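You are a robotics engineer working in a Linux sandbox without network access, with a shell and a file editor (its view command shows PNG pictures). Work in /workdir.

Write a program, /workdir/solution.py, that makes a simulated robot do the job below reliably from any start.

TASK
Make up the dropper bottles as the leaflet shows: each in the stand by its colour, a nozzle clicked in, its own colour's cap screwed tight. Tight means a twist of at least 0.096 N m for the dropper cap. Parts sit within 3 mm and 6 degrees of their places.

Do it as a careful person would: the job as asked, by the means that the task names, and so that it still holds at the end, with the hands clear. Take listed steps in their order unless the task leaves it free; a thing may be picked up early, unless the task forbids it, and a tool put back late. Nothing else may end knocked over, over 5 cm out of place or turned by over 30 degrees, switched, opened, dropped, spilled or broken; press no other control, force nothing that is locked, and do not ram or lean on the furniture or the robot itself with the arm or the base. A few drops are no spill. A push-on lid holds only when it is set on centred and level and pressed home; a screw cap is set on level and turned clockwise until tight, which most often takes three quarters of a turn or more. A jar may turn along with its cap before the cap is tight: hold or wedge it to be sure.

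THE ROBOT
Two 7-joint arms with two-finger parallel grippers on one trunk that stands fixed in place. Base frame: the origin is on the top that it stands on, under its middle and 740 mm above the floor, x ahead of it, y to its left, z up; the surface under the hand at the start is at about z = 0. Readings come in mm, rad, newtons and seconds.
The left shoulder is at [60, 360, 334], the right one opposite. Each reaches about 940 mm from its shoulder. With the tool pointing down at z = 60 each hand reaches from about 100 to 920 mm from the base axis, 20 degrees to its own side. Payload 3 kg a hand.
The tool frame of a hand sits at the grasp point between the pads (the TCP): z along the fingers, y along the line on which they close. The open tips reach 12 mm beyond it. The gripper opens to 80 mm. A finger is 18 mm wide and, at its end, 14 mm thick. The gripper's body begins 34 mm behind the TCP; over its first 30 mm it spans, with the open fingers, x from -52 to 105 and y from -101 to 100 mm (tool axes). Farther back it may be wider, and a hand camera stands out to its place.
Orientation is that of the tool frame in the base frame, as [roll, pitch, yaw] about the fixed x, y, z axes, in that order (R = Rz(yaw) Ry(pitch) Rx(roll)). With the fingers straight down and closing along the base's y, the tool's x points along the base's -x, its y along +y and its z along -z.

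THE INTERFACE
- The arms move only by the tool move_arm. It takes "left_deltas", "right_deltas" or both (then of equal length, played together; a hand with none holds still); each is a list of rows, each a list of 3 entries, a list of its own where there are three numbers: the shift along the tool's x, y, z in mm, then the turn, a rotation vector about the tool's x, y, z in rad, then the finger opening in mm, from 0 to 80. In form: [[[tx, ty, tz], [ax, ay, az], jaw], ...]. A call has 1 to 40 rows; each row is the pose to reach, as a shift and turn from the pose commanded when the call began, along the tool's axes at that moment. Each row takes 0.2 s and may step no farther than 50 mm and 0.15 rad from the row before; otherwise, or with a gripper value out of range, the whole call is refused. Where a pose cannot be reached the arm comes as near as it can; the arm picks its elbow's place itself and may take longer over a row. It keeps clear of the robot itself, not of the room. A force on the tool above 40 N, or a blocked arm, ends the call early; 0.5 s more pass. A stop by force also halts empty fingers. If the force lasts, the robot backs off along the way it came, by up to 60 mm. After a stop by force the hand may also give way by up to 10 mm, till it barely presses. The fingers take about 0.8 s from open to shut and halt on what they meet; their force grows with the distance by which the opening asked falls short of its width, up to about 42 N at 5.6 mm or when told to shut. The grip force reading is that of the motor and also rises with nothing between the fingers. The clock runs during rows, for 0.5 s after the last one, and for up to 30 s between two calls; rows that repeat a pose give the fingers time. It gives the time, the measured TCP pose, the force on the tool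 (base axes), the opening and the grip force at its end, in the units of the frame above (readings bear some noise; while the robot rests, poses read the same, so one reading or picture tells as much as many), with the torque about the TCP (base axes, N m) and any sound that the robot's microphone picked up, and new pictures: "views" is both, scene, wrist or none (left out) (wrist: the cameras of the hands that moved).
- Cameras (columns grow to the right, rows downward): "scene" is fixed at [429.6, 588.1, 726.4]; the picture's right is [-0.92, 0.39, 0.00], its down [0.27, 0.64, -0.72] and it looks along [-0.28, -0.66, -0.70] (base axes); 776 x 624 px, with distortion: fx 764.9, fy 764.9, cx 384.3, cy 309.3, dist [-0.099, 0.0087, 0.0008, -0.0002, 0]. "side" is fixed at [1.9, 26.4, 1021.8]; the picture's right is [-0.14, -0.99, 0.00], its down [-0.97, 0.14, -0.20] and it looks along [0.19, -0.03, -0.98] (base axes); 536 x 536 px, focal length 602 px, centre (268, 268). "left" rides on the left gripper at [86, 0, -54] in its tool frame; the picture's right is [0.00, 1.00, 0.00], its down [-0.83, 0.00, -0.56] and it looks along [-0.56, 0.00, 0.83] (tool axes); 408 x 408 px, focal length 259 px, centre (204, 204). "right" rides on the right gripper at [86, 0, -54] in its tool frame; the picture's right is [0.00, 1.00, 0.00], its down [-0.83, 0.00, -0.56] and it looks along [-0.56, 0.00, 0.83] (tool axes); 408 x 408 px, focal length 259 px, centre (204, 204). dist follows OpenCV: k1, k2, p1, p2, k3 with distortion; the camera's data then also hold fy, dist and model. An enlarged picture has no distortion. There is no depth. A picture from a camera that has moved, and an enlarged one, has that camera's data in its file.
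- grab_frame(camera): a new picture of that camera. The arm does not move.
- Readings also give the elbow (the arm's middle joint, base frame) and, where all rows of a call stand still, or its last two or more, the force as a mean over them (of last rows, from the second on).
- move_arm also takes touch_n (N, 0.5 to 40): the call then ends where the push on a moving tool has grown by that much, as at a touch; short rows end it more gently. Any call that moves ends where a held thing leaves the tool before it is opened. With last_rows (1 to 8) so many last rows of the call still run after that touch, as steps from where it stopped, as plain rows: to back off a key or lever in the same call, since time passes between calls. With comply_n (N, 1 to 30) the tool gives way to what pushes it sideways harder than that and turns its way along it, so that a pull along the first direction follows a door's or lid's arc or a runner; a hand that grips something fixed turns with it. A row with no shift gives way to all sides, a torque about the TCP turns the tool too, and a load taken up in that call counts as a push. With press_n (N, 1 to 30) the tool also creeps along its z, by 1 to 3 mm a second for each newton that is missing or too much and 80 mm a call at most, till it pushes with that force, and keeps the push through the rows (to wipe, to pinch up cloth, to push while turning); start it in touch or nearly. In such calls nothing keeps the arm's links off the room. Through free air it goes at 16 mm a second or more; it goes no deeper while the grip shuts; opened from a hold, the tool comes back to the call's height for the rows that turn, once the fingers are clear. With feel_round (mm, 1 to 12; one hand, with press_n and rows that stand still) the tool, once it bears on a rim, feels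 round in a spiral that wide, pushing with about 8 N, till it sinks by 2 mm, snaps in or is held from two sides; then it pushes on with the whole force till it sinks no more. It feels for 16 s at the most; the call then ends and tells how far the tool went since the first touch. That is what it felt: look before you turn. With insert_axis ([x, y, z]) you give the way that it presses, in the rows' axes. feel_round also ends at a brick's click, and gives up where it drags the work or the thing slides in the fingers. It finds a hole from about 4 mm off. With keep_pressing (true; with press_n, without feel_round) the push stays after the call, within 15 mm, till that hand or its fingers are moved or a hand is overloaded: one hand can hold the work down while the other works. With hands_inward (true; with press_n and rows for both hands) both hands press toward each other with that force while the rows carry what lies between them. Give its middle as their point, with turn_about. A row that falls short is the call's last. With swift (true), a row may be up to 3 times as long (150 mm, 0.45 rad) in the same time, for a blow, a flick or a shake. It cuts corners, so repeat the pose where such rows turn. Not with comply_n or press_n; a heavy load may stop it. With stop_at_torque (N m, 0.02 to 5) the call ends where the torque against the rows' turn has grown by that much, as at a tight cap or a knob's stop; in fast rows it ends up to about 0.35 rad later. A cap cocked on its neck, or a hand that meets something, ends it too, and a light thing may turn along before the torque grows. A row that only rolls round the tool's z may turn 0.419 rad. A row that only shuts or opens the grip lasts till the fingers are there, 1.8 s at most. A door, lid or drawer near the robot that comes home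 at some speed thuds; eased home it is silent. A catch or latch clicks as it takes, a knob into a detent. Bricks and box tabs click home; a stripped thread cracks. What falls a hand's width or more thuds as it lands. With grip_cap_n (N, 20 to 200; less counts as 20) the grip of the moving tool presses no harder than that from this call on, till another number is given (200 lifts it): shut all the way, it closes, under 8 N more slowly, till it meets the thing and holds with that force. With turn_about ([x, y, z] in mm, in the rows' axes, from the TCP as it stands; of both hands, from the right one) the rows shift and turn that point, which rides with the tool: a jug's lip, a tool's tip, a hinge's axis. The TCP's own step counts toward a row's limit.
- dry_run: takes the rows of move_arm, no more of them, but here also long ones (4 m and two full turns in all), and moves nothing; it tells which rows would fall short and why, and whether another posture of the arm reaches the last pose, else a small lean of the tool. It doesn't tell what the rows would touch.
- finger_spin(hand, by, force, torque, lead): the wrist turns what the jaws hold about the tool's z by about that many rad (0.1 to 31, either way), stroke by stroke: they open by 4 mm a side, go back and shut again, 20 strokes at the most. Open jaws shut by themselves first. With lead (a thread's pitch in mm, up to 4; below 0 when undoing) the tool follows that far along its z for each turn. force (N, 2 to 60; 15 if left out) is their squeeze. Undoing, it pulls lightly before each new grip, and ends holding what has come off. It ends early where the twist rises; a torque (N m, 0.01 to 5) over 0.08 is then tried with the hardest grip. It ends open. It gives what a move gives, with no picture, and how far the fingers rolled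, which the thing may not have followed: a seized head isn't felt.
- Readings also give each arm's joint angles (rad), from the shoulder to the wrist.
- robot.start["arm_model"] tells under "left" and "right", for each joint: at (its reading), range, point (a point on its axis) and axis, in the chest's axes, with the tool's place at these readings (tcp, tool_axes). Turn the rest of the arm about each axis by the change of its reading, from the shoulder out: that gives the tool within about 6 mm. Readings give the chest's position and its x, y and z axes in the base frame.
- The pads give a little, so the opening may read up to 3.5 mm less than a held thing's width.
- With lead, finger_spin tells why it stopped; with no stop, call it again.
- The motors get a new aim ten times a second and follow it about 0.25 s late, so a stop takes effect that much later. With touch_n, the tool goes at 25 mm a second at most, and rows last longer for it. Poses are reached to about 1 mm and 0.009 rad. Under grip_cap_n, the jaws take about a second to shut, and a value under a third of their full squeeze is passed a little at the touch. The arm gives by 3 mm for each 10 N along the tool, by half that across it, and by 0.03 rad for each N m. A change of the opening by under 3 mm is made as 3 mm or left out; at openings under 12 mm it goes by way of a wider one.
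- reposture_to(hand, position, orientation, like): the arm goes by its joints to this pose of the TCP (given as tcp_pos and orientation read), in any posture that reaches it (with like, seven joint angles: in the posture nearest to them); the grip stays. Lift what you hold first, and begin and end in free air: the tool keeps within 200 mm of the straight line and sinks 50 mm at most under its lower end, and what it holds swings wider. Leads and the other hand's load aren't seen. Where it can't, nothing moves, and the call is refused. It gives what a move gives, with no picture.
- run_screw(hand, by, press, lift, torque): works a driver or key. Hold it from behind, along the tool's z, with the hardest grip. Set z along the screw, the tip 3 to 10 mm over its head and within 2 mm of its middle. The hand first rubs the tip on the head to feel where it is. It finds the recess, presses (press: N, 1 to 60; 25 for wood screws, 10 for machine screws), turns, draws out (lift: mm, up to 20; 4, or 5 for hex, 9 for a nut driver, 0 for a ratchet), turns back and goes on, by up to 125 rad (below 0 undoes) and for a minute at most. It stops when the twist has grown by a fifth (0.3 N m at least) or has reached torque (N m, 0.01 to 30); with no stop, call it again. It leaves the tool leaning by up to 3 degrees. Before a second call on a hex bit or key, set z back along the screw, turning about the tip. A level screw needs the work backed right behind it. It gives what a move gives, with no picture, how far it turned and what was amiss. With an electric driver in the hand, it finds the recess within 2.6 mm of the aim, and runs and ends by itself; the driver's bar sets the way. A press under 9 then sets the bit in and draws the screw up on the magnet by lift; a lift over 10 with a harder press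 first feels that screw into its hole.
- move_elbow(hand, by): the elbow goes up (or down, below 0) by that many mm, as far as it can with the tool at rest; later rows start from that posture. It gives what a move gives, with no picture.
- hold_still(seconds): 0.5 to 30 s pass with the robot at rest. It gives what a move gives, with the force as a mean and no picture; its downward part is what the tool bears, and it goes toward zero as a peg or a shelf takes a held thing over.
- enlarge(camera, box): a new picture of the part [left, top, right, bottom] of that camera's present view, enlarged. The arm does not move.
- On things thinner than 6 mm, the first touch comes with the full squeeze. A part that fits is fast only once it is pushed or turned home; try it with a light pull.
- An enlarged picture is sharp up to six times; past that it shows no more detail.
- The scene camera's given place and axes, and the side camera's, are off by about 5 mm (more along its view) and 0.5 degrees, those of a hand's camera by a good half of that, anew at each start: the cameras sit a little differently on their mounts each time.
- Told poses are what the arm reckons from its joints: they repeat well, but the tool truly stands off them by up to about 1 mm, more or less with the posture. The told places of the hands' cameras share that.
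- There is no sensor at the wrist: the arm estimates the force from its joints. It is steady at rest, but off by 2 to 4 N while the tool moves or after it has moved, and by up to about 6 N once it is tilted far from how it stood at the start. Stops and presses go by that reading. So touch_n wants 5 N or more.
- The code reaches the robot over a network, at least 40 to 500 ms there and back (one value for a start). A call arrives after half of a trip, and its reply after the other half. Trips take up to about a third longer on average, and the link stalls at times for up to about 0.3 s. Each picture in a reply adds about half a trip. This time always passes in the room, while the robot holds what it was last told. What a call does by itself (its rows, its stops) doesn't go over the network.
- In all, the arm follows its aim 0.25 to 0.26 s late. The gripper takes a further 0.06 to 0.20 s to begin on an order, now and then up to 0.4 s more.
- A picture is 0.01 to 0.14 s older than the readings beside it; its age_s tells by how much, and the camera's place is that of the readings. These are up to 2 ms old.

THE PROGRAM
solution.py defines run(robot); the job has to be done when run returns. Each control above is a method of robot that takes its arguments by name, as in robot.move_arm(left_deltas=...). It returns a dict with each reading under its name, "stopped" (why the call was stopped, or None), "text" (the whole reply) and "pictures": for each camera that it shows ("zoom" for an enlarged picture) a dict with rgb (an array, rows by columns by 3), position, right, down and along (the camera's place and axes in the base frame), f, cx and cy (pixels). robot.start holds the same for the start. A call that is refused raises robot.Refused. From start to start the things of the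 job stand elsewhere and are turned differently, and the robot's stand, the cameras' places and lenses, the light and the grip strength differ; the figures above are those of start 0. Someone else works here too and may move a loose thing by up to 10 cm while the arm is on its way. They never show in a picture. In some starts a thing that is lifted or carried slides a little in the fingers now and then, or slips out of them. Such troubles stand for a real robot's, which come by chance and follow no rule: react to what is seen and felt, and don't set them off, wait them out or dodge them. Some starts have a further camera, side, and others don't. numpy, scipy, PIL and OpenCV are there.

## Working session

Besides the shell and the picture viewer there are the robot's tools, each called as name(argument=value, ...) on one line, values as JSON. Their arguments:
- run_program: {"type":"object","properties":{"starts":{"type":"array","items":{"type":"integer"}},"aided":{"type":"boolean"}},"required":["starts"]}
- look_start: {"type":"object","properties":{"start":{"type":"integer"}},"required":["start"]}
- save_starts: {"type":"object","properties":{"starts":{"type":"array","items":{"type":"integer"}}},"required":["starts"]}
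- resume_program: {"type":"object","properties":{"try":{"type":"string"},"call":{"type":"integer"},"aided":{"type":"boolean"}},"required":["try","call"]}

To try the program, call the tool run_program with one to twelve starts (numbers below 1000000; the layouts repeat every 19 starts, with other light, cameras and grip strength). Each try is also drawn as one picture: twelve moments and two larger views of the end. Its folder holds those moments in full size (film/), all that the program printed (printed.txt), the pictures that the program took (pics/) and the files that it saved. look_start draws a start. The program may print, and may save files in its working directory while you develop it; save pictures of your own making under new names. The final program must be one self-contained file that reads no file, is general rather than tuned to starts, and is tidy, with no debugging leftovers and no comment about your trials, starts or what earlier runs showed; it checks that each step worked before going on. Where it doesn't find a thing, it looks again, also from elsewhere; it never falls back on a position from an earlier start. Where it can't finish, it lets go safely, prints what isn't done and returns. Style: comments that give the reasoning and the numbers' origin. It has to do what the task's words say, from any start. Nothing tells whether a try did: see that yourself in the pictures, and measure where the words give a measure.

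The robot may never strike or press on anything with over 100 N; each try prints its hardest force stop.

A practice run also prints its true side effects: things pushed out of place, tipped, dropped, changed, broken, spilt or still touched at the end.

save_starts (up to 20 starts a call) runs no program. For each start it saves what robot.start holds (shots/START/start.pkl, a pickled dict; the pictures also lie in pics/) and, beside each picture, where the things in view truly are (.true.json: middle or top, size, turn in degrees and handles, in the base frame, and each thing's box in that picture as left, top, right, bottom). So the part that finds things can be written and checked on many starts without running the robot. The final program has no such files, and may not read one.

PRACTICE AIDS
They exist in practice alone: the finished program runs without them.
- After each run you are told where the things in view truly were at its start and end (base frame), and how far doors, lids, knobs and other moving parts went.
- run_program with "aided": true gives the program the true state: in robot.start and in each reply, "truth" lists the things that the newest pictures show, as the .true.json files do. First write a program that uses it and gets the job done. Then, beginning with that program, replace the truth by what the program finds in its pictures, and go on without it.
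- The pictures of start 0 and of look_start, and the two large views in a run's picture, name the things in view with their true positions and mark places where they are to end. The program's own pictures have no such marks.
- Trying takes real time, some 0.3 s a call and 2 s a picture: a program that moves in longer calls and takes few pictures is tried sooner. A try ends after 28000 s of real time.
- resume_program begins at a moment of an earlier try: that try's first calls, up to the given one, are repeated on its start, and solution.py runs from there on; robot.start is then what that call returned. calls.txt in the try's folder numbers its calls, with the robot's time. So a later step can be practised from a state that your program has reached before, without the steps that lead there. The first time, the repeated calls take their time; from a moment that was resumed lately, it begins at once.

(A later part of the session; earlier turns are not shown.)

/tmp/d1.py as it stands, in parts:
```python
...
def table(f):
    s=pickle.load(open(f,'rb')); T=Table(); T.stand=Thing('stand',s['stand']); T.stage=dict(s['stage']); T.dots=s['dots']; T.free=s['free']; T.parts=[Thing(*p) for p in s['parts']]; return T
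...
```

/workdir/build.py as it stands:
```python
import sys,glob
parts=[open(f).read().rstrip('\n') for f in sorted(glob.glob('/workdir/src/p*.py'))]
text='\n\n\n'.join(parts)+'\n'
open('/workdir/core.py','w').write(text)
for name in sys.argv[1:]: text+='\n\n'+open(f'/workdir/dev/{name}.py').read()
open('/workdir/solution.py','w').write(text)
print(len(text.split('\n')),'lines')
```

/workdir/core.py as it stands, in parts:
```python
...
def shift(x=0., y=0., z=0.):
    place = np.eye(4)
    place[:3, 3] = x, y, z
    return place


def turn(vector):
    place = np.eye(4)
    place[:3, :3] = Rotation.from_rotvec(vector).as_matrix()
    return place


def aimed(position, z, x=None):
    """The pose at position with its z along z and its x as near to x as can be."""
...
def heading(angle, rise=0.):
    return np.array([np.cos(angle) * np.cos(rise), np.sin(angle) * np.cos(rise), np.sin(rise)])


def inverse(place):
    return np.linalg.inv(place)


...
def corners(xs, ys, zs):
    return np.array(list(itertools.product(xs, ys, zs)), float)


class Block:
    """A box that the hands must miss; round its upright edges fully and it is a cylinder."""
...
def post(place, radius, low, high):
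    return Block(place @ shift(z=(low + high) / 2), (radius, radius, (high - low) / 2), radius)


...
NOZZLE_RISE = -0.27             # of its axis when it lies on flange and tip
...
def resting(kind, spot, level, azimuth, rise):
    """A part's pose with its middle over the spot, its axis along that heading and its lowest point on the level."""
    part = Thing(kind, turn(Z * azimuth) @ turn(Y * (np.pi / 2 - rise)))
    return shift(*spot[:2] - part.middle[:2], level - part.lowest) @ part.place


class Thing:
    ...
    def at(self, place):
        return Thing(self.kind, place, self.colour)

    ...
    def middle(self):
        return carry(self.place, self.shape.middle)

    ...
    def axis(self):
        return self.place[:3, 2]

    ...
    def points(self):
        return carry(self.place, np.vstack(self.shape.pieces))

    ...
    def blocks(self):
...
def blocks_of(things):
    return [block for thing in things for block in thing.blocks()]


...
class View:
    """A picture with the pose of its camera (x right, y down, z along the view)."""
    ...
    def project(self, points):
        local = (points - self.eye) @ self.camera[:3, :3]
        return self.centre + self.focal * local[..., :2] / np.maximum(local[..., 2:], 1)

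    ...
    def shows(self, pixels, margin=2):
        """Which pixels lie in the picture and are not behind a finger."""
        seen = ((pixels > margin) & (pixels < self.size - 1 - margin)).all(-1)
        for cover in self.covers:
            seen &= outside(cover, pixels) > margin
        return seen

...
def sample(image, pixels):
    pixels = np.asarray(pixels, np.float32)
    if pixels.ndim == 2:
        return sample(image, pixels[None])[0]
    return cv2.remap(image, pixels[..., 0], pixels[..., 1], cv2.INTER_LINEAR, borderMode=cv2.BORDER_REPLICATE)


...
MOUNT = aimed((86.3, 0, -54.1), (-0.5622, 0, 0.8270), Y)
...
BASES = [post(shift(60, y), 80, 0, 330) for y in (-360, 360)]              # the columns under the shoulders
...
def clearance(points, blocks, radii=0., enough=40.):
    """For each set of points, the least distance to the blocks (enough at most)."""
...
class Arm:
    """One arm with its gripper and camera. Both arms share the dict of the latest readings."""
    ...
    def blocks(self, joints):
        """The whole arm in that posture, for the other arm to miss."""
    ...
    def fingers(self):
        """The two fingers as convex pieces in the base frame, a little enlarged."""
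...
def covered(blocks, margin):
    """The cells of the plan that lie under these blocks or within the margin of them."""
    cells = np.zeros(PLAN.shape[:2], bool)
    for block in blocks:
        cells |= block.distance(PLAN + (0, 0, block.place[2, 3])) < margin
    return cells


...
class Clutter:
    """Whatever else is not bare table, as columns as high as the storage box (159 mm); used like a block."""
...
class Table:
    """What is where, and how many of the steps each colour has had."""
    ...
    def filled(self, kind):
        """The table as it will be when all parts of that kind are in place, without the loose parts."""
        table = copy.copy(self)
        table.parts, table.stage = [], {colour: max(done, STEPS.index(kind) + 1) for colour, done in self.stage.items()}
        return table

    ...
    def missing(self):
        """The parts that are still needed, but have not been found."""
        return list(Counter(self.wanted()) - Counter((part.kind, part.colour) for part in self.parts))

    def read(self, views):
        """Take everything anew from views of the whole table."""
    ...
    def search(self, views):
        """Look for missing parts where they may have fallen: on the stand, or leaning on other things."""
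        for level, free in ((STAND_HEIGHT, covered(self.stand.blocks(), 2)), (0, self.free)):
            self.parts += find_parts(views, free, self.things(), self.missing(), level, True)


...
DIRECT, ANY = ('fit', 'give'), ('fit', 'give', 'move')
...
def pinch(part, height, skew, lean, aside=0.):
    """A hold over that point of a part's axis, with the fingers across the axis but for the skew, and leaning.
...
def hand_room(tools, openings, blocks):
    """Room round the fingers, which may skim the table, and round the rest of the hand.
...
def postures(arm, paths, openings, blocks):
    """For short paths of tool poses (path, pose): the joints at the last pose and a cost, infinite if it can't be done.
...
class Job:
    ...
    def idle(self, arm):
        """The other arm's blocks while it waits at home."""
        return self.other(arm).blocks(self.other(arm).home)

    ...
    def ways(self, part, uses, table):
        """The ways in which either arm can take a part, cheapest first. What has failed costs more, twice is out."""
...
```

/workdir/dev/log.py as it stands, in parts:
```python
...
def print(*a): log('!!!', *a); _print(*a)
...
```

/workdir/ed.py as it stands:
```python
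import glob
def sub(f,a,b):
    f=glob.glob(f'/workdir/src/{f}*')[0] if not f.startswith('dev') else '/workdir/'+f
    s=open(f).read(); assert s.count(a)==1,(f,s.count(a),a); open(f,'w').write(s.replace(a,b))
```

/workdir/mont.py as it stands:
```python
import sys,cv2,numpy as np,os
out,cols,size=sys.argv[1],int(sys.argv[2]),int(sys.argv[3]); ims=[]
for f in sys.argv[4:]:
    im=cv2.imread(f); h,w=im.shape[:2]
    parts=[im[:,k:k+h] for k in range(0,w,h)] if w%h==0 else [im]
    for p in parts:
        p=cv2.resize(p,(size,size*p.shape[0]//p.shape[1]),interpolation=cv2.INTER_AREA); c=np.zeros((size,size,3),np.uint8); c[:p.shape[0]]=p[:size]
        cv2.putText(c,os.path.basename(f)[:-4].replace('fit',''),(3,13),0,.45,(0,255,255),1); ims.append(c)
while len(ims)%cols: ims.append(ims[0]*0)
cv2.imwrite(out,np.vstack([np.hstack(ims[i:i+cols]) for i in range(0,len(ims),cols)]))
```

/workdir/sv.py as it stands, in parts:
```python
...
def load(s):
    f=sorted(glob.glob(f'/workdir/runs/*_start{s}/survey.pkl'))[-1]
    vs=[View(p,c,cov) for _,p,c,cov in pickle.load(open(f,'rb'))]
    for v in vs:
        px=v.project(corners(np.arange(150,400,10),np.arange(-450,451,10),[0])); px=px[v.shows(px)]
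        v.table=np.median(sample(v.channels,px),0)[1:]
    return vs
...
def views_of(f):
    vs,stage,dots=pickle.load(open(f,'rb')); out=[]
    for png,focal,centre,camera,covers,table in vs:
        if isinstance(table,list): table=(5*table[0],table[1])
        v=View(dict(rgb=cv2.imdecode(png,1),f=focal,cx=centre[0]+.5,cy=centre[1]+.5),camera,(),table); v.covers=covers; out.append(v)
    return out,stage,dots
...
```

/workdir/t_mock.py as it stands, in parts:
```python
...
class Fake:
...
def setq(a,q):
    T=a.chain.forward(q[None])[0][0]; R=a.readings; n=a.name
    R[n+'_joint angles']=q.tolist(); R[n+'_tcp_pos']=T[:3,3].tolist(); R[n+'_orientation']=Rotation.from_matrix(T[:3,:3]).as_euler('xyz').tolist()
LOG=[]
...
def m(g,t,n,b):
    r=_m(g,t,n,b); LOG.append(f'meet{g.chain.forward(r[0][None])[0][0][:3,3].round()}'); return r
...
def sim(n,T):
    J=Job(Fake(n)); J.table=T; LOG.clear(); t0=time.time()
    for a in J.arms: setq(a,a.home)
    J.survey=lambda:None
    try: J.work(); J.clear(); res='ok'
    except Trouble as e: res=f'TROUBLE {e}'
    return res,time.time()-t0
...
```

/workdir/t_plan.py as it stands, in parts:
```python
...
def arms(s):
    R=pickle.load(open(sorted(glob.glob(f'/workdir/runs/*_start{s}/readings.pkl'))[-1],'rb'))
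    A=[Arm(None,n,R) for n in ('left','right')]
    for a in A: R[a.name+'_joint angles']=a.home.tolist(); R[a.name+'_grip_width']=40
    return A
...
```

run_program(starts=[44,40])

```text
start 44: the program ran to its end; ended at 700 s after 493 calls; force stops 0; side effects: none; picture: runs/047_start44/film.png
truly, at the start (base frame, mm): bottle stand middle [257.0, 11.0, 13.0], turned -154.0 degrees; paint bottle middle [90.0, 156.0, 39.0], turned -97.0 degrees; paint bottle middle [446.0, 189.0, 39.0], turned -82.0 degrees; paint bottle middle [287.0, 207.0, 39.0], turned 149.0 degrees; dropper nozzle middle [417.0, 10.0, 6.0], turned 158.0 degrees; dropper cap middle [488.0, -328.0, 13.0], turned 4.0 degrees; dropper nozzle middle [456.0, -127.0, 6.0], turned -50.0 degrees; dropper cap middle [206.0, -234.0, 13.0], turned 48.0 degrees; dropper nozzle middle [476.0, -268.0, 6.0], turned -62.0 degrees; dropper cap middle [378.0, -305.0, 13.0], turned -96.0 degrees; box lid middle [595.0, 460.0, 147.0], turned -90.0 degrees; storage box middle [595.0, 460.0, 76.0], turned -90.0 degrees; paint pot middle [630.0, -470.0, 44.0], turned -93.0 degrees; dropper leaflet middle [609.0, 6.0, 133.0], turned -88.0 degrees; paint pot middle [580.0, -560.0, 44.0], turned -66.0 degrees; nozzle holder middle [330.0, -175.0, 8.0], turned -90.0 degrees
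truly, at the end (base frame, mm): bottle stand middle [257.0, 11.0, 13.0], turned -154.0 degrees; paint bottle middle [90.0, 156.0, 39.0], turned -97.0 degrees; paint bottle middle [446.0, 189.0, 39.0], turned -82.0 degrees; paint bottle middle [287.0, 207.0, 39.0], turned 149.0 degrees; dropper nozzle middle [417.0, 10.0, 6.0], turned 158.0 degrees; dropper cap middle [488.0, -328.0, 13.0], turned 4.0 degrees; dropper nozzle middle [456.0, -127.0, 6.0], turned -50.0 degrees; dropper cap middle [206.0, -234.0, 13.0], turned 48.0 degrees; dropper nozzle middle [482.0, -222.0, 6.0], turned -21.0 degrees; dropper cap middle [378.0, -305.0, 13.0], turned -96.0 degrees; nozzle holder middle [330.0, -175.0, 8.0], turned -90.0 degrees; dropper leaflet middle [609.0, 6.0, 133.0], turned -88.0 degrees; paint pot middle [630.0, -470.0, 44.0], turned -93.0 degrees; paint pot middle [580.0, -560.0, 44.0], turned -66.0 degrees
HELD skew 30 lean 0.45 toward tip 0.38 width 18.5 14.8 14.8
HELD skew 45 lean 0.45 toward tip -0.31 width 22.2 16.0 16.0
HELD skew 60 lean 0.45 toward tip 0.22 width 31.0 18.5 18.5
HELD skew 75 lean 0.45 toward tip 0.11 width 33.0 19.4 19.4
no way 90 0.45
HELD skew 30 lean 0 toward tip 0.00 width 18.5 15.3 15.3
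HELD skew 45 lean 0 toward tip 0.00 width 23.1 16.2 16.2
HELD skew 60 lean 0 toward tip -0.00 width 30.9 16.4 16.4
no way 75 0
no way 90 0
no way 30 0.8
no way 45 0.8
no way 60 0.8
no way 75 0.8
no way 90 0.8
HELD skew 45 lean 0.3 toward tip 0.21 width 24.8 15.1 15.1
HELD skew 60 lean 0.3 toward tip 0.15 width 31.0 15.3 15.3
no way 45 0.6
HELD skew 52.5 lean 0.6 toward tip 0.34 width 29.2 18.9 18.9

start 40: the program ran to its end; ended at 742 s after 503 calls; force stops 0; side effects: none; picture: runs/047_start40/film.png
truly, at the start (base frame, mm): bottle stand middle [368.0, 42.0, 13.0], turned -118.0 degrees; paint bottle middle [329.0, 236.0, 39.0], turned -64.0 degrees; paint bottle middle [436.0, 192.0, 39.0], turned 87.0 degrees; paint bottle middle [234.0, 31.0, 39.0], turned 86.0 degrees; dropper nozzle middle [148.0, -57.0, 6.0], turned -152.0 degrees; dropper cap middle [386.0, -292.0, 13.0], turned 40.0 degrees; dropper nozzle middle [343.0, -211.0, 6.0], turned -112.0 degrees; dropper cap middle [274.0, -299.0, 13.0], turned 141.0 degrees; dropper nozzle middle [431.0, -164.0, 6.0], turned -180.0 degrees; dropper cap middle [215.0, -212.0, 13.0], turned -67.0 degrees; dropper leaflet middle [599.0, 20.0, 133.0], turned -86.0 degrees; paint pot middle [630.0, -470.0, 44.0], turned -93.0 degrees; box lid middle [595.0, 460.0, 147.0], turned -90.0 degrees; nozzle holder middle [330.0, -175.0, 8.0], turned -90.0 degrees; paint pot middle [580.0, -560.0, 44.0], turned -66.0 degrees; storage box middle [595.0, 460.0, 76.0], turned -90.0 degrees
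truly, at the end (base frame, mm): bottle stand middle [368.0, 42.0, 13.0], turned -118.0 degrees; paint bottle middle [329.0, 236.0, 39.0], turned -64.0 degrees; paint bottle middle [436.0, 192.0, 39.0], turned 87.0 degrees; paint bottle middle [234.0, 31.0, 39.0], turned 86.0 degrees; dropper nozzle middle [148.0, -57.0, 6.0], turned -152.0 degrees; dropper cap middle [386.0, -292.0, 13.0], turned 40.0 degrees; dropper nozzle middle [224.0, -47.0, 6.0], turned -155.0 degrees; dropper cap middle [274.0, -299.0, 13.0], turned 141.0 degrees; dropper nozzle middle [431.0, -164.0, 6.0], turned -180.0 degrees; dropper cap middle [215.0, -212.0, 13.0], turned -67.0 degrees; nozzle holder middle [330.0, -174.0, 8.0], turned -90.0 degrees; dropper leaflet middle [599.0, 20.0, 133.0], turned -86.0 degrees
HELD skew 30 lean 0.45 toward tip 0.38 width 19.3 15.4 15.4
HELD skew 45 lean 0.45 toward tip 0.31 width 26.4 15.4 15.4
HELD skew 60 lean 0.45 toward tip 0.22 width 30.9 15.7 15.4
HELD skew 75 lean 0.45 toward tip 0.11 width 33.0 15.1 15.1
HELD skew 90 lean 0.45 toward tip -0.00 width 33.5 19.4 19.4
HELD skew 30 lean 0 toward tip -0.00 width 18.5 14.8 14.8
HELD skew 45 lean 0 toward tip 0.00 width 23.1 15.4 15.4
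HELD skew 60 lean 0 toward tip -0.00 width 24.1 19.1 19.1
no way 75 0
no way 90 0
HELD skew 30 lean 0.8 toward tip 0.62 width 21.6 14.8 14.8
no way 45 0.8
no way 60 0.8
no way 75 0.8
no way 90 0.8
HELD skew 45 lean 0.3 toward tip 0.21 width 24.8 15.7 15.7
HELD skew 60 lean 0.3 toward tip 0.15 width 31.0 15.4 15.4
no way 45 0.6
no way 52.5 0.6
```

```bash
cd /workdir && cat > /tmp/e4.py <<'E'
from ed import sub
sub('p5', '''    """A resting part fitted anew. One that was taken to lean, but turns out to lie flat, is laid flat."""
''', '''    """A resting part fitted anew. One that was taken to lean, but has the slant of one that lies, is laid flat.

    One view tells height poorly, and there is nothing lower than the holder, 16 mm, on which it could lie.
    """
''')
sub('p5', '''abs(flat.middle[2] - thing.middle[2]) < 2:''', '''abs(flat.middle[2] - thing.middle[2]) < 12:''')
sub('p5', '''# The robot's mast, which leans back, with its foot and bracket; and the mounting plates of the arms.
ROBOT = [post(shift(z=100) @ turn(-0.15 * Y), 24, 0, 1000), post(shift(), 54, 0, 75),
         Block(shift(-20, 0, 86), (96, 31, 19)), *(Block(shift(20, y), (85, 98, 25), 30) for y in (360, -360))]
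''', '''# The robot's mast, which leans back; the bracket that juts out under it; the feet of the mast and of both arms.
MAST, BRACKET = post(shift(z=100) @ turn(-0.15 * Y), 24, 0, 1000), Block(shift(-20, 0, 86), (96, 31, 19))
FEET = [post(shift(), 54, 0, 75)] + [Block(shift(20, y), (85, 98, 25), 30) for y in (360, -360)]
''')
sub('p5', '''        return ROBOT + self.bumps + seen + [Block(shift(wall + 500), (500, 2000, 2000))]''',
 '''        return [MAST, BRACKET] + FEET + self.bumps + seen + [Block(shift(wall + 500), (500, 2000, 2000))]''')
sub('p5', '''        robot = covered(ROBOT[1:] + BASES, 4)
''', '''        robot = covered(FEET + BASES, 4)
''')
sub('p5', '''        self.leaflet, self.clutter = leaflet, Clutter(views, behind | robot | covered(blocks_of(self.fixtures), 8))
''', '''        known = behind | robot | covered([BRACKET], 4) | covered(blocks_of(self.fixtures), 8)
        self.leaflet, self.clutter = leaflet, Clutter(views, known)
''')
sub('p7', '''            table.parts.append(bottle)
            if not self.relocate''', '''            table.parts.append(bottle)
            self.pending.add(colour)    # if it slips, it may drop back into its pocket
            if not self.relocate''')
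E
PYTHONPATH=.:$PYTHONPATH python /tmp/e4.py; grep -n "ROBOT" src/*.py; python build.py; PYTHONPATH=.:$PYTHONPATH python /tmp/d1.py 2>&1 | grep -v "sup 0"
cat > /tmp/d2.py <<'E'
from t_mock import *
vs,stage,dots=views_of('runs/046_start42/survey3.pkl'); T=Table(); T.stage=stage; T.dots=dots; T.read(vs); T.search(vs)
print([(str(p),p.middle.round()) for p in T.parts])
res,t=sim(42,T); print(res,t,' '.join(LOG).replace('> ','>'))
E
PYTHONPATH=.:$PYTHONPATH timeout 400 python /tmp/d2.py
```

```text
2159 lines
02 [('nozzle', None)]
  -> [('nozzle', array([412.41,  30.99,   6.25]), False)]
04 [('nozzle', None)]
  -> [('nozzle', array([412.59,  39.07,   6.24]), False)]
11 [('bottle', 'red')]
  -> []
3 4 [('nozzle', None)] free True
[[  69.  -36.    0.]
 [ 369.  186.    0.]
 [ 276. -105.    0.]
 [ 228. -102.    0.]]
4 8 [] free True
[[  63.  -24.    0.]
 [ 384.  180.    0.]
 [ 231. -105.    0.]
 [ 324. -108.    0.]]
5 4 [] free True
[[  69.  -36.    0.]
 [ 231. -102.    0.]
 [ 324. -105.    0.]
 [ 276. -105.    0.]]
[('nozzle', array([ 409., -192.,    6.])), ('blue cap', array([ 300., -231.,   13.])), ('red cap', array([ 385., -272.,   12.])), ('nozzle', array([ 244., -180.,    6.])), ('blue bottle', array([245., 205.,  38.])), ('red bottle', array([146., 209.,  39.])), ('yellow cap', array([ 66., -31.,  13.])), ('yellow bottle', array([374., 171.,  38.])), ('nozzle', array([199., -96.,  12.]))]
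TROUBLE there is no way to take the yellow cap 46.02614712715149 
   nozzle[199. -96.] l:move/17/0.3 >>>>PUT[ 340. -360.] 
   blue bottle[245. 205.] r:fit/34/0.3 >>>
   yellow bottle[374. 171.] r:fit/34/1.0 >
   red bottle[146. 209.] r:fit/34/1.4 >
   nozzle[ 244. -180.] l:give/12/0.3 >>meet[390.  10. 156.] >>>>
   nozzle[ 340. -360.] l:give/12/0.8 >>>meet[ 390. -270.  106.] >>>>>>>
   nozzle[ 409. -192.] l:give/12/2.2 >>>meet[390.  13. 155.] >>>>>>
   red cap[ 385. -272.] l:give/26/0.6 >>>>meet[ 390. -270.  106.] >>>>>>roll5.0 
   blue cap[ 300. -231.] l:give/26/2.2 >>meet[ 390. -270.  106.] >>>>>>>roll5.0
```

```bash
cd /workdir && cat > /tmp/d3.py <<'E'
from t_mock import *
vs,stage,dots=views_of('runs/046_start42/survey3.pkl'); T=Table(); T.stage=stage; T.dots=dots; T.read(vs)
pickle.dump(T,open('/tmp/w42.pkl','wb'))
J=Job(Fake(42)); J.table=T
for a in J.arms: setq(a,a.home)
cap=[p for p in T.parts if str(p)=='yellow cap'][0]; print(cap.middle,cap.axis)
B=T.blocks(cap); out=[]
for skew in np.arange(48)*np.pi/24:
  for lean in np.arange(-9,10)*.1:
    for aside in (-20,-15,-10,-5,0,5,10,15,20):
        tool=cap.place@pinch(cap,0,skew,lean,aside); out.append((skew,lean,aside,tool))
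tools=np.array([o[3] for o in out])
ok=np.ones(len(out),bool); room=np.full(len(out),99.)
for k in (0,20,50,90):
    f,h=hand_room(tools@shift(z=-k),np.full(len(tools),36),B); room=np.minimum(room,np.minimum(h,f+2.5))
for i in np.argsort(-room)[:14]:
    s,l,a,tool=out[i]; r=[postures(arm,[[tool,tool@shift(z=-90)]],36,B+J.idle(arm))[1][0] for arm in J.arms]; f,h=hand_room([shift(z=40)@tool],[36],B)
    print(round(np.degrees(s)),round(l,1),a,round(room[i],1),np.round(r,1),'lift',f.round(),h.round(),tool[:3,3].round(),tool[:3,0].round(1))
E
PYTHONPATH=.:$PYTHONPATH timeout 400 python /tmp/d3.py; python - <<'E'
import cv2
a=cv2.imread('/workdir/runs/046_start42/film/'+sorted(__import__('os').listdir('/workdir/runs/046_start42/film'))[-1]); print(a.shape)
cv2.imwrite('/tmp/m.png',cv2.resize(a[100:400,400:776],None,fx=2,fy=2,interpolation=cv2.INTER_CUBIC))
E
```

```text
[ 65.82 -30.98  12.74] [ 0.35 -0.94 -0.  ]
345 0.8 20 -0.3 [inf inf] lift [1.] [20.] [ 68. -54.  16.] [-0.1  0.7  0.7]
338 0.8 20 -0.8 [inf inf] lift [-3.] [20.] [ 65. -54.  16.] [0.  0.7 0.7]
68 0.9 20 -1.0 [inf inf] lift [9.] [20.] [ 89. -32.  16.] [-0.6  0.   0.8]
7 0.9 20 -1.0 [inf inf] lift [14.] [20.] [ 77. -52.  16.] [-0.3  0.5  0.8]
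0 0.9 15 -1.0 [inf inf] lift [5.] [20.] [ 72. -48.  16.] [-0.2  0.6  0.8]
0 0.9 20 -1.0 [inf inf] lift [9.] [20.] [ 74. -53.  16.] [-0.2  0.6  0.8]
7 0.9 15 -1.0 [inf inf] lift [9.] [20.] [ 74. -47.  16.] [-0.3  0.5  0.8]
60 0.9 20 -1.0 [inf inf] lift [10.] [20.] [ 89. -35.  16.] [-0.6  0.1  0.8]
45 0.9 20 -1.0 [inf inf] lift [12.] [20.] [ 87. -41.  16.] [-0.6  0.3  0.8]
345 0.9 20 -1.0 [inf inf] lift [1.] [20.] [ 68. -54.  16.] [-0.1  0.6  0.8]
338 0.9 20 -1.0 [inf inf] lift [-3.] [20.] [ 65. -54.  16.] [0.  0.6 0.8]
345 0.9 15 -1.0 [inf inf] lift [-3.] [20.] [ 68. -49.  16.] [-0.1  0.6  0.8]
15 0.9 20 -1.0 [inf inf] lift [15.] [20.] [ 79. -50.  16.] [-0.4  0.5  0.8]
352 0.9 20 -1.0 [inf inf] lift [5.] [20.] [ 71. -54.  16.] [-0.1  0.6  0.8]
(400, 640, 3)
```

View /tmp/m.png

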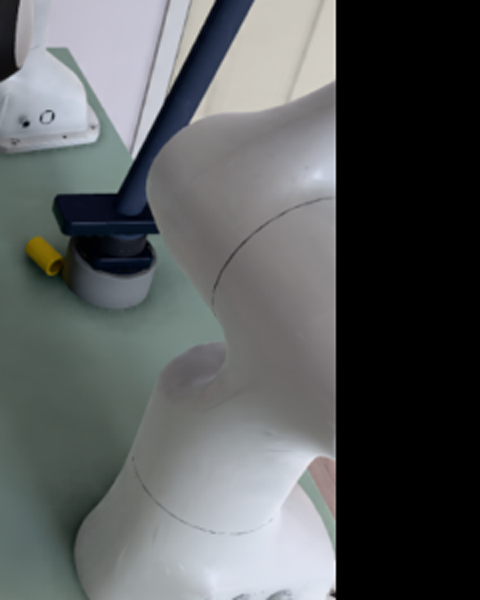

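```bash
cd /workdir && rm -rf src_bak_048 && cp -r src src_bak_048 && python build.py && cat > t_moved.py <<'E'
from t_mock import *
rng=np.random.default_rng(int(sys.argv[1])); out=[]
for n in map(int,sys.argv[2:]):
    T=pickle.load(open(f'v/world{n}.pkl','rb')); J=Job(Fake(n)); J.table=T
    for a in J.arms: setq(a,a.home)
    parts=list(T.parts); bare=copy.copy(T); bare.parts=[]
    for p in parts:
        for k in range(6):
            spot=p.middle+rng.uniform(40,100)*heading(rng.uniform(0,7)); az=rng.uniform(0,7)
            q=p.at(resting(p.kind,spot,0,az,{'bottle':np.pi/2,'cap':0,'nozzle':NOZZLE_RISE}[p.kind]))
            if clearance(q.points[None],T.blocks(p)+BASES)[0]<3: continue
            t=bare if p.kind=='bottle' else bare.filled('bottle')
            ok=bool(J.ways(q,DIRECT,t)) or bool(J.ways(q,ANY,t)) or bool(J.ways(q,ANY,bare))
            out.append((n,p.kind,q.place,ok))
            if not ok: print(n,p,p.middle[:2].round(),'->',q.middle[:2].round(),'leaflet',T.leaflet.place[:2,3].round(),flush=True)
print('total',len(out),'bad',sum(not o[3] for o in out)); pickle.dump(out,open(f'/tmp/moved{sys.argv[1]}.pkl','wb'))
E
(timeout 3000 python -u t_moved.py 1 12 13 14 15 16 17 19 22 23 24 26 27 29 30 33 34 35 37 > /tmp/moved1.txt 2>&1 &) ; sleep 2; echo started
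```

```text
2159 lines
started
```

run_program(starts=[56,57,58,59,67,62])

```text
start 56: the program ran to its end; ended at 1347 s after 968 calls; force stops 0; side effects: none; picture: runs/048_start56/film.png
truly, at the start (base frame, mm): bottle stand middle [265.0, -68.0, 13.0], turned -6.0 degrees; paint bottle middle [247.0, 227.0, 39.0], turned 86.0 degrees; paint bottle middle [364.0, 83.0, 39.0], turned 97.0 degrees; paint bottle middle [301.0, 47.0, 39.0], turned 131.0 degrees; dropper nozzle middle [263.0, -170.0, 6.0], turned -78.0 degrees; dropper cap middle [430.0, -331.0, 13.0], turned -121.0 degrees; dropper nozzle middle [342.0, -179.0, 6.0], turned 1.0 degrees; dropper cap middle [180.0, -171.0, 13.0], turned -164.0 degrees; dropper nozzle middle [404.0, -33.0, 6.0], turned 146.0 degrees; dropper cap middle [353.0, -327.0, 13.0], turned -44.0 degrees; dropper leaflet middle [606.0, -122.0, 133.0], turned -87.0 degrees; nozzle holder middle [330.0, -225.0, 8.0], turned -90.0 degrees; paint pot middle [630.0, -520.0, 44.0], turned -93.0 degrees; box lid middle [595.0, 410.0, 147.0], turned -90.0 degrees; paint pot middle [580.0, -610.0, 44.0], turned -66.0 degrees; storage box middle [595.0, 410.0, 76.0], turned -90.0 degrees
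truly, at the end (base frame, mm): bottle stand middle [265.0, -67.0, 13.0], turned -6.0 degrees; paint bottle middle [203.0, -50.0, 43.0], turned 174.0 degrees; paint bottle middle [266.0, -57.0, 43.0], turned -6.0 degrees; paint bottle middle [330.0, -64.0, 43.0], turned -98.0 degrees; dropper nozzle middle [203.0, -50.0, 92.0], turned 174.0 degrees; dropper cap middle [203.0, -50.0, 90.0], turned -156.0 degrees; dropper nozzle middle [266.0, -57.0, 92.0], turned 175.0 degrees; dropper cap middle [266.0, -57.0, 90.0], turned 67.0 degrees; dropper nozzle middle [330.0, -63.0, 92.0], turned -161.0 degrees; dropper cap middle [330.0, -64.0, 90.0], turned 52.0 degrees
All three bottles are made up.

start 57: the program ran to its end; ended at 1438 s after 1415 calls; force stops 0; side effects: none; picture: runs/048_start57/film.png
truly, at the start (base frame, mm): bottle stand middle [172.0, 28.0, 13.0], turned 131.0 degrees; paint bottle middle [129.0, 237.0, 39.0], turned 61.0 degrees; paint bottle middle [321.0, 211.0, 39.0], turned 42.0 degrees; paint bottle middle [238.0, 222.0, 39.0], turned -115.0 degrees; dropper nozzle middle [138.0, -169.0, 6.0], turned 164.0 degrees; dropper cap middle [357.0, -293.0, 13.0], turned -48.0 degrees; dropper nozzle middle [327.0, -87.0, 6.0], turned 26.0 degrees; dropper cap middle [257.0, -365.0, 13.0], turned 110.0 degrees; dropper nozzle middle [367.0, -227.0, 6.0], turned -22.0 degrees; dropper cap middle [253.0, -273.0, 13.0], turned 103.0 degrees; paint pot middle [530.0, -470.0, 44.0], turned -93.0 degrees; dropper leaflet middle [503.0, 30.0, 133.0], turned -89.0 degrees; paint pot middle [480.0, -560.0, 44.0], turned -66.0 degrees; box lid middle [495.0, 460.0, 147.0], turned -90.0 degrees; storage box middle [495.0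, 460.0, 76.0], turned -90.0 degrees; nozzle holder middle [213.0, -195.0, 8.0], turned -86.0 degrees
truly, at the end (base frame, mm): bottle stand middle [172.0, 29.0, 13.0], turned 131.0 degrees; paint bottle middle [206.0, -27.0, 43.0], turned 41.0 degrees; paint bottle middle [165.0, 22.0, 43.0], turned -139.0 degrees; paint bottle middle [123.0, 70.0, 43.0], turned -49.0 degrees; dropper nozzle middle [206.0, -27.0, 92.0], turned 159.0 degrees; dropper cap middle [206.0, -27.0, 90.0], turned 71.0 degrees; dropper nozzle middle [122.0, 70.0, 92.0], turned -127.0 degrees; dropper cap middle [522.0, -251.0, 13.0], turned 173.0 degrees; dropper nozzle middle [165.0, 23.0, 92.0], turned -138.0 degrees; dropper cap middle [123.0, 70.0, 90.0], turned 86.0 degrees
there is no free way for the left arm; planning anew
the yellow cap is no longer where it was; looking again
there is no way to take the yellow cap; looking again
there is no way to take the yellow cap; looking again
there is no way to take the yellow cap; looking again
there is no way to take the yellow cap; looking again
there is no way to take the yellow cap; looking again
there is no way to take the yellow cap; looking again
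there is no way to take the yellow cap; looking again
there is no way to take the yellow cap; looking again
there is no way to take the yellow cap; looking again
Not done: yellow cap

start 58: the program ran to its end; ended at 1585 s after 1169 calls; force stops 0; side effects: none; picture: runs/048_start58/film.png
truly, at the start (base frame, mm): bottle stand middle [350.0, 29.0, 13.0], turned 48.0 degrees; paint bottle middle [245.0, 188.0, 39.0], turned -118.0 degrees; paint bottle middle [421.0, 212.0, 39.0], turned 36.0 degrees; paint bottle middle [121.0, 53.0, 39.0], turned 84.0 degrees; dropper nozzle middle [203.0, -149.0, 6.0], turned -25.0 degrees; dropper cap middle [411.0, -350.0, 13.0], turned -57.0 degrees; dropper nozzle middle [296.0, -118.0, 6.0], turned -177.0 degrees; dropper cap middle [141.0, -183.0, 13.0], turned 129.0 degrees; dropper nozzle middle [413.0, -217.0, 6.0], turned 133.0 degrees; dropper cap middle [222.0, -266.0, 13.0], turned -81.0 degrees; box lid middle [595.0, 460.0, 147.0], turned -90.0 degrees; dropper leaflet middle [587.0, -85.0, 133.0], turned -85.0 degrees; storage box middle [595.0, 460.0, 76.0], turned -90.0 degrees; paint pot middle [630.0, -470.0, 44.0], turned -93.0 degrees; nozzle holder middle [330.0, -175.0, 8.0], turned -90.0 degrees; paint pot middle [580.0, -560.0, 44.0], turned -66.0 degrees
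truly, at the end (base frame, mm): bottle stand middle [351.0, 29.0, 13.0], turned 48.0 degrees; paint bottle middle [301.0, -11.0, 43.0], turned 46.0 degrees; paint bottle middle [344.0, 36.0, 43.0], turned 47.0 degrees; paint bottle middle [386.0, 83.0, 43.0], turned 138.0 degrees; dropper nozzle middle [301.0, -11.0, 92.0], turned -180.0 degrees; dropper cap middle [301.0, -11.0, 90.0], turned -150.0 degrees; dropper nozzle middle [344.0, 36.0, 92.0], turned 153.0 degrees; dropper cap middle [344.0, 36.0, 90.0], turned 65.0 degrees; dropper nozzle middle [386.0, 83.0, 92.0], turned -56.0 degrees; dropper cap middle [386.0, 83.0, 90.0], turned 63.0 degrees
the yellow bottle slipped out of the right hand; looking again
the nozzle cannot be taken as planned; planning anew
All three bottles are made up.

start 59: the program ran to its end; ended at 1458 s after 1050 calls; force stops 0; side effects: none; picture: runs/048_start59/film.png
truly, at the start (base frame, mm): bottle stand middle [368.0, 42.0, 13.0], turned -118.0 degrees; paint bottle middle [329.0, 236.0, 39.0], turned -64.0 degrees; paint bottle middle [436.0, 192.0, 39.0], turned 87.0 degrees; paint bottle middle [234.0, 31.0, 39.0], turned 86.0 degrees; dropper nozzle middle [148.0, -57.0, 6.0], turned -152.0 degrees; dropper cap middle [386.0, -292.0, 13.0], turned 40.0 degrees; dropper nozzle middle [343.0, -211.0, 6.0], turned -112.0 degrees; dropper cap middle [274.0, -299.0, 13.0], turned 141.0 degrees; dropper nozzle middle [431.0, -164.0, 6.0], turned -180.0 degrees; dropper cap middle [215.0, -212.0, 13.0], turned -67.0 degrees; box lid middle [595.0, 460.0, 147.0], turned -90.0 degrees; nozzle holder middle [330.0, -175.0, 8.0], turned -90.0 degrees; storage box middle [595.0, 460.0, 76.0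], turned -90.0 degrees; dropper leaflet middle [599.0, 20.0, 133.0], turned -86.0 degrees; paint pot middle [630.0, -470.0, 44.0], turned -93.0 degrees; paint pot middle [580.0, -560.0, 44.0], turned -66.0 degrees
truly, at the end (base frame, mm): bottle stand middle [369.0, 44.0, 13.0], turned -118.0 degrees; paint bottle middle [408.0, 95.0, 43.0], turned -118.0 degrees; paint bottle middle [378.0, 40.0, 43.0], turned 61.0 degrees; paint bottle middle [348.0, -17.0, 43.0], turned -30.0 degrees; dropper nozzle middle [378.0, 40.0, 92.0], turned -167.0 degrees; dropper cap middle [408.0, 95.0, 90.0], turned 48.0 degrees; dropper nozzle middle [408.0, 95.0, 92.0], turned 80.0 degrees; dropper cap middle [378.0, 40.0, 90.0], turned 45.0 degrees; dropper nozzle middle [348.0, -17.0, 92.0], turned -72.0 degrees; dropper cap middle [348.0, -17.0, 90.0], turned 45.0 degrees
All three bottles are made up.

start 67: the program ran to its end; ended at 1295 s after 948 calls; force stops 0; side effects: none; picture: runs/048_start67/film.png
truly, at the start (base frame, mm): bottle stand middle [356.0, 26.0, 13.0], turned -106.0 degrees; paint bottle middle [271.0, 301.0, 39.0], turned 19.0 degrees; paint bottle middle [270.0, 212.0, 39.0], turned -111.0 degrees; paint bottle middle [213.0, 81.0, 39.0], turned 143.0 degrees; dropper nozzle middle [124.0, -143.0, 6.0], turned -149.0 degrees; dropper cap middle [245.0, -280.0, 13.0], turned -18.0 degrees; dropper nozzle middle [372.0, -265.0, 6.0], turned -121.0 degrees; dropper cap middle [373.0, -328.0, 13.0], turned -51.0 degrees; dropper nozzle middle [437.0, -164.0, 6.0], turned 49.0 degrees; dropper cap middle [206.0, -139.0, 13.0], turned -156.0 degrees; dropper leaflet middle [608.0, -112.0, 133.0], turned -91.0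 degrees; nozzle holder middle [330.0, -175.0, 8.0], turned -90.0 degrees; paint pot middle [630.0, -470.0, 44.0], turned -93.0 degrees; box lid middle [595.0, 460.0, 147.0], turned -90.0 degrees; paint pot middle [580.0, -560.0, 44.0], turned -66.0 degrees; storage box middle [595.0, 460.0, 76.0], turned -90.0 degrees
truly, at the end (base frame, mm): bottle stand middle [357.0, 28.0, 13.0], turned -106.0 degrees; paint bottle middle [384.0, 86.0, 43.0], turned -16.0 degrees; paint bottle middle [367.0, 25.0, 43.0], turned 163.0 degrees; paint bottle middle [349.0, -37.0, 43.0], turned 163.0 degrees; dropper nozzle middle [384.0, 86.0, 92.0], turned -165.0 degrees; dropper cap middle [384.0, 86.0, 90.0], turned 58.0 degrees; dropper nozzle middle [367.0, 25.0, 92.0], turned -179.0 degrees; dropper cap middle [367.0, 25.0, 90.0], turned 59.0 degrees; dropper nozzle middle [349.0, -37.0, 92.0], turned 162.0 degrees; dropper cap middle [349.0, -37.0, 90.0], turned 42.0 degrees
All three bottles are made up.

start 62: the program ran to its end; ended at 1414 s after 1053 calls; force stops 0; side effects: none; picture: runs/048_start62/film.png
truly, at the start (base frame, mm): bottle stand middle [312.0, 102.0, 13.0], turned -110.0 degrees; paint bottle middle [188.0, 270.0, 39.0], turned 148.0 degrees; paint bottle middle [249.0, 344.0, 39.0], turned -15.0 degrees; paint bottle middle [328.0, 301.0, 39.0], turned 72.0 degrees; dropper nozzle middle [208.0, 63.0, 6.0], turned 69.0 degrees; dropper cap middle [487.0, -127.0, 13.0], turned -151.0 degrees; dropper nozzle middle [387.0, -156.0, 6.0], turned 128.0 degrees; dropper cap middle [219.0, -246.0, 13.0], turned -20.0 degrees; dropper nozzle middle [427.0, -47.0, 6.0], turned 16.0 degrees; dropper cap middle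 [198.0, -162.0, 13.0], turned -42.0 degrees; dropper leaflet middle [561.0, 140.0, 133.0], turned -93.0 degrees; box lid middle [595.0, 560.0, 147.0], turned -90.0 degrees; storage box middle [595.0, 560.0, 76.0], turned -90.0 degrees; nozzle holder middle [337.0, -97.0, 8.0], turned -94.0 degrees; paint pot middle [630.0, -370.0, 44.0], turned -93.0 degrees
truly, at the end (base frame, mm): bottle stand middle [313.0, 103.0, 13.0], turned -110.0 degrees; paint bottle middle [344.0, 159.0, 43.0], turned -112.0 degrees; paint bottle middle [322.0, 100.0, 43.0], turned -112.0 degrees; paint bottle middle [300.0, 39.0, 43.0], turned 160.0 degrees; dropper nozzle middle [300.0, 39.0, 92.0], turned 161.0 degrees; dropper cap middle [344.0, 159.0, 90.0], turned 68.0 degrees; dropper nozzle middle [344.0, 160.0, 92.0], turned 126.0 degrees; dropper cap middle [322.0, 100.0, 90.0], turned 68.0 degrees; dropper nozzle middle [322.0, 100.0, 92.0], turned 112.0 degrees; dropper cap middle [300.0, 39.0, 90.0], turned 54.0 degrees
the nozzle slipped out of the right hand; looking again
All three bottles are made up.
```

```bash
cd /workdir && cat /tmp/moved1.txt | cut -c1-120; ls runs/048_start57/film; grep -c . runs/048_start57/calls.txt; grep grab_frame runs/048_start57/calls.txt | head -16 | tr '\n' ';'; python mont.py /tmp/m.png 3 420 runs/048_start57/film/{00,02,03,04,05,11}_*.png
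```

```text
12 nozzle [107.  34.] -> [64. 59.] leaflet [520.  77.]
14 yellow cap [ 248. -323.] -> [ 153. -294.] leaflet [ 472. -111.]
14 yellow bottle [489. 156.] -> [582. 161.] leaflet [ 472. -111.]
16 nozzle [126.   5.] -> [79.  6.] leaflet [453. 116.]
26 nozzle [ 438. -191.] -> [ 528. -162.] leaflet [475.  66.]
27 red cap [ 546. -247.] -> [ 632. -250.] leaflet [502. 138.]
30 red cap [ 527. -289.] -> [ 575. -280.] leaflet [512. -10.]
30 red cap [ 527. -289.] -> [ 566. -274.] leaflet [512. -10.]
33 yellow bottle [488. 155.] -> [557. 154.] leaflet [ 472. -113.]
33 yellow bottle [488. 155.] -> [527. 174.] leaflet [ 472. -113.]
34 nozzle [ 97. 128.] -> [ 11. 157.] leaflet [510. 203.]
35 nozzle [127.   6.] -> [70. -3.] leaflet [454. 116.]
total 720 bad 12
00_0s.png
01_36s.png
02_100s.png
03_150s.png
04_242s.png
05_340s.png
06_518s.png
07_711s.png
08_877s.png
09_1027s.png
10_1264s.png
11_1438s.png
1405
15 15.9 s grab_frame;28 20.8 s grab_frame;49 32.7 s grab_frame;62 37.6 s grab_frame;774 977.3 s grab_frame;787 982.1 s grab_frame;801 989.1 s grab_frame;814 994.0 s grab_frame;977 1219.2 s grab_frame;990 1223.8 s grab_frame;1004 1230.8 s grab_frame;1017 1235.6 s grab_frame;1031 1248.0 s grab_frame;1044 1252.7 s grab_frame;1058 1259.2 s grab_frame;1071 1264.0 s grab_frame;
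```

View /tmp/m.png

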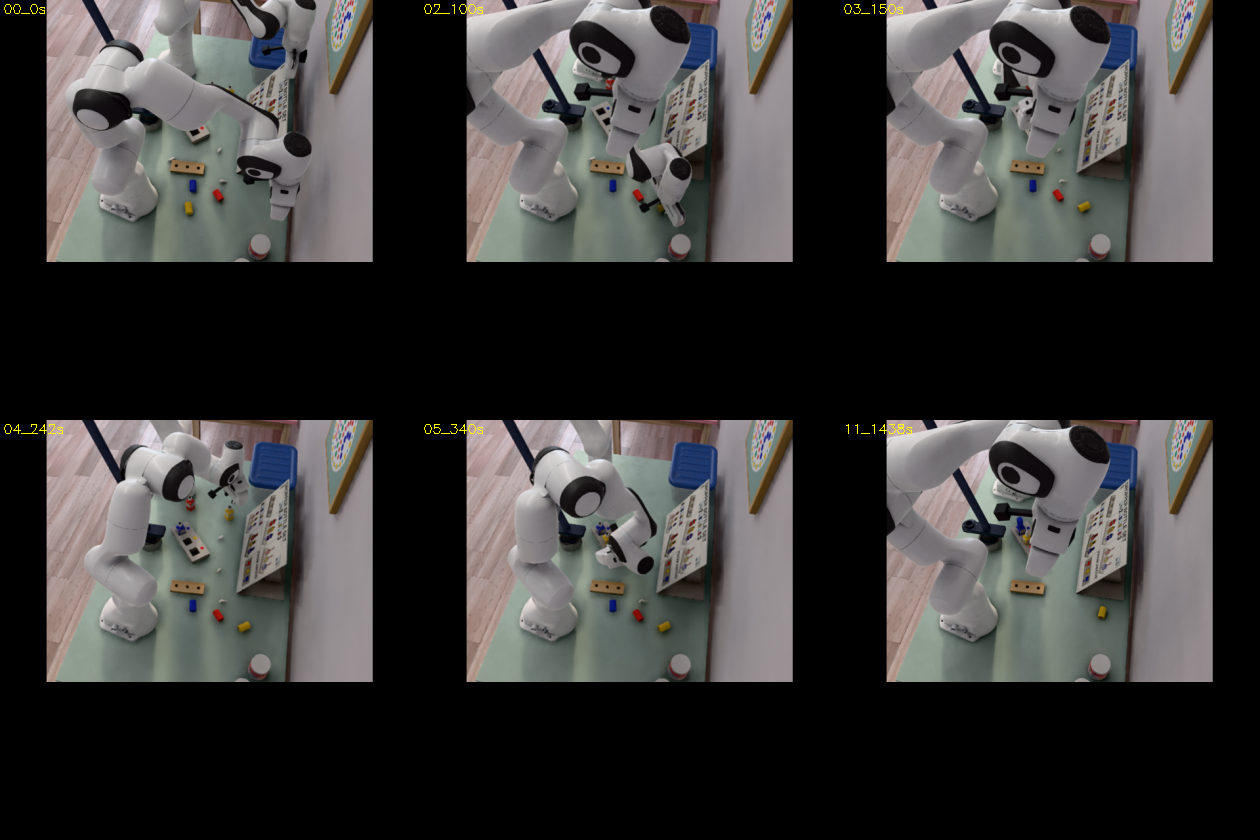

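```bash
cd /workdir && ls runs/048_start57/pics | grep -E "_(left|right)\.png" | sort -n | tr '\n' ' '; echo; f=$(ls runs/048_start57/pics/*_left.json | head -1); cat $f; echo; cat $(ls runs/048_start57/pics/*_zoom.json | head -1); ls runs/*_start19/readings.pkl runs/*_start38/readings.pkl runs/*_start0/readings.pkl
```

```text
000_left.png 000_right.png 017_left.png 031_left.png 054_right.png 068_right.png 838_left.png 851_left.png 865_right.png 878_right.png 1045_left.png 1058_left.png 1072_right.png 1085_right.png 1099_left.png 1112_left.png 1126_right.png 1140_right.png 1154_left.png 1167_left.png 1181_right.png 1194_right.png 1208_left.png 1221_left.png 1235_right.png 1248_right.png 1263_left.png 1276_left.png 1290_right.png 1303_right.png 1317_left.png 1330_left.png 1344_right.png 1357_right.png 1371_left.png 1384_left.png 1399_right.png 1412_right.png 1426_left.png 1439_left.png 1453_right.png 1466_right.png 
{"position": [458.1, 133.2, 371.0], "right": [-0.0002, 1.0, 0.0002], "down": [0.8273, 0.0, 0.5617], "along": [0.5617, 0.0003, -0.8273], "f": 258.8, "cx": 204.0, "cy": 204.0, "age_s": 0.035}
{"position": [305.6, 359.4, 491.1], "right": [-0.0011, 1.0, 0.0004], "down": [0.999, 0.0011, 0.0448], "along": [0.0448, 0.0005, -0.999], "f": 713.4, "cx": 204.0, "cy": -57.9, "age_s": 0.036}runs/016_start0/readings.pkl
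runs/038_start19/readings.pkl
runs/039_start19/readings.pkl
runs/041_start38/readings.pkl
```

```bash
cd /workdir && cat > rebuild.py <<'E'
"""Panoramas of a log-free run, from its pics folder (told camera places, so a few mm off)."""
from t_mock import *
import json,os
def pano(d,n,name,table=None):
    def pic(k,nm):
        j=json.load(open(f'{d}/pics/{k:03d}_{nm}.json')); j['rgb']=cv2.imread(f'{d}/pics/{k:03d}_{nm}.png')[...,::-1].copy(); return j
    whole=pic(n,name); h,w=(s//3 for s in whole['rgb'].shape[:2]); tiles=[]
    for i,(v,u) in enumerate(itertools.product((0,h,2*h),(0,w,2*w))):
        t=pic(n+1+i,'zoom'); a,b=(cv2.resize(im,(12,12),interpolation=cv2.INTER_AREA)+1. for im in (whole['rgb'][v:v+h,u:u+w],t['rgb']))
        tiles.append(dict(t,rgb=np.clip(t['rgb']*np.median(a/b,(0,1))+.5,0,255).astype(np.uint8)))
    rgb=np.vstack([np.hstack([t['rgb'] for t in tiles[k:k+3]]) for k in (0,3,6)])
    cam=aimed(whole['position'],whole['along'],whole['right']); tool=cam@inverse(MOUNT)
    class A: opening=80.
    A.tool=tool; v=View(dict(tiles[0],rgb=rgb),cam,Arm.fingers(A),table)
    if table is None:
        px=v.project(corners(np.arange(150,400,10),np.arange(-450,451,10),[0])); v.table=np.median(sample(v.channels,px[v.shows(px)]),0)[1:]
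    return v
def survey(d,which):
    fs=sorted((int(f.split('_')[0]),f.split('_')[1][:-4]) for f in os.listdir(d+'/pics') if f.endswith(('left.png','right.png')) and not f.startswith('000'))
    tables={nm:pano(d,*[f for f in fs if f[1]==nm][0]).table for nm in ('left','right')}
    return [pano(d,n,nm,tables[nm]) for n,nm in (fs[k] for k in which)]
E
cat > /tmp/d4.py <<'E'
from rebuild import *
vs=survey('runs/048_start57',range(12,16)); T=Table(); T.stage=dict(red=3,yellow=2,blue=3); T.read(vs)
pickle.dump(T,open('/tmp/w57.pkl','wb'))
print([(str(p),p.middle.round(),p.axis.round(2),p.leans) for p in T.parts],T.leaflet.place[:2,3],T.missing())
im=np.dstack([(T.clutter.distances<1)*255,T.free*120,covered(T.leaflet.blocks(),0)*255]).astype(np.uint8)
for p in T.parts: cv2.circle(im,(int((p.middle[1]+660)/3),int(p.middle[0]/3)),4,(255,255,255),-1)
cv2.imwrite('/tmp/m.png',np.hstack([cv2.resize(im[::-1,::-1],None,fx=2,fy=2),cv2.resize(vs[2].rgb[...,::-1],(508,508))]))
J=Job(Fake(38)); J.table=T
for a in J.arms: setq(a,a.home)
cap=T.parts[0]
print('direct ways',len(J.ways(cap,DIRECT,T)),'any',[(w.arm.name,w.grasp.use,round(w.cost,1)) for w in J.ways(cap,ANY,T)[:6]])
E
PYTHONPATH=.:$PYTHONPATH timeout 400 python /tmp/d4.py
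```

```text
[('yellow cap', array([ 521., -253.,   13.]), array([-0.09, -1.  , -0.  ]), False)] [409.94  25.71] []
direct ways 0 any []
```

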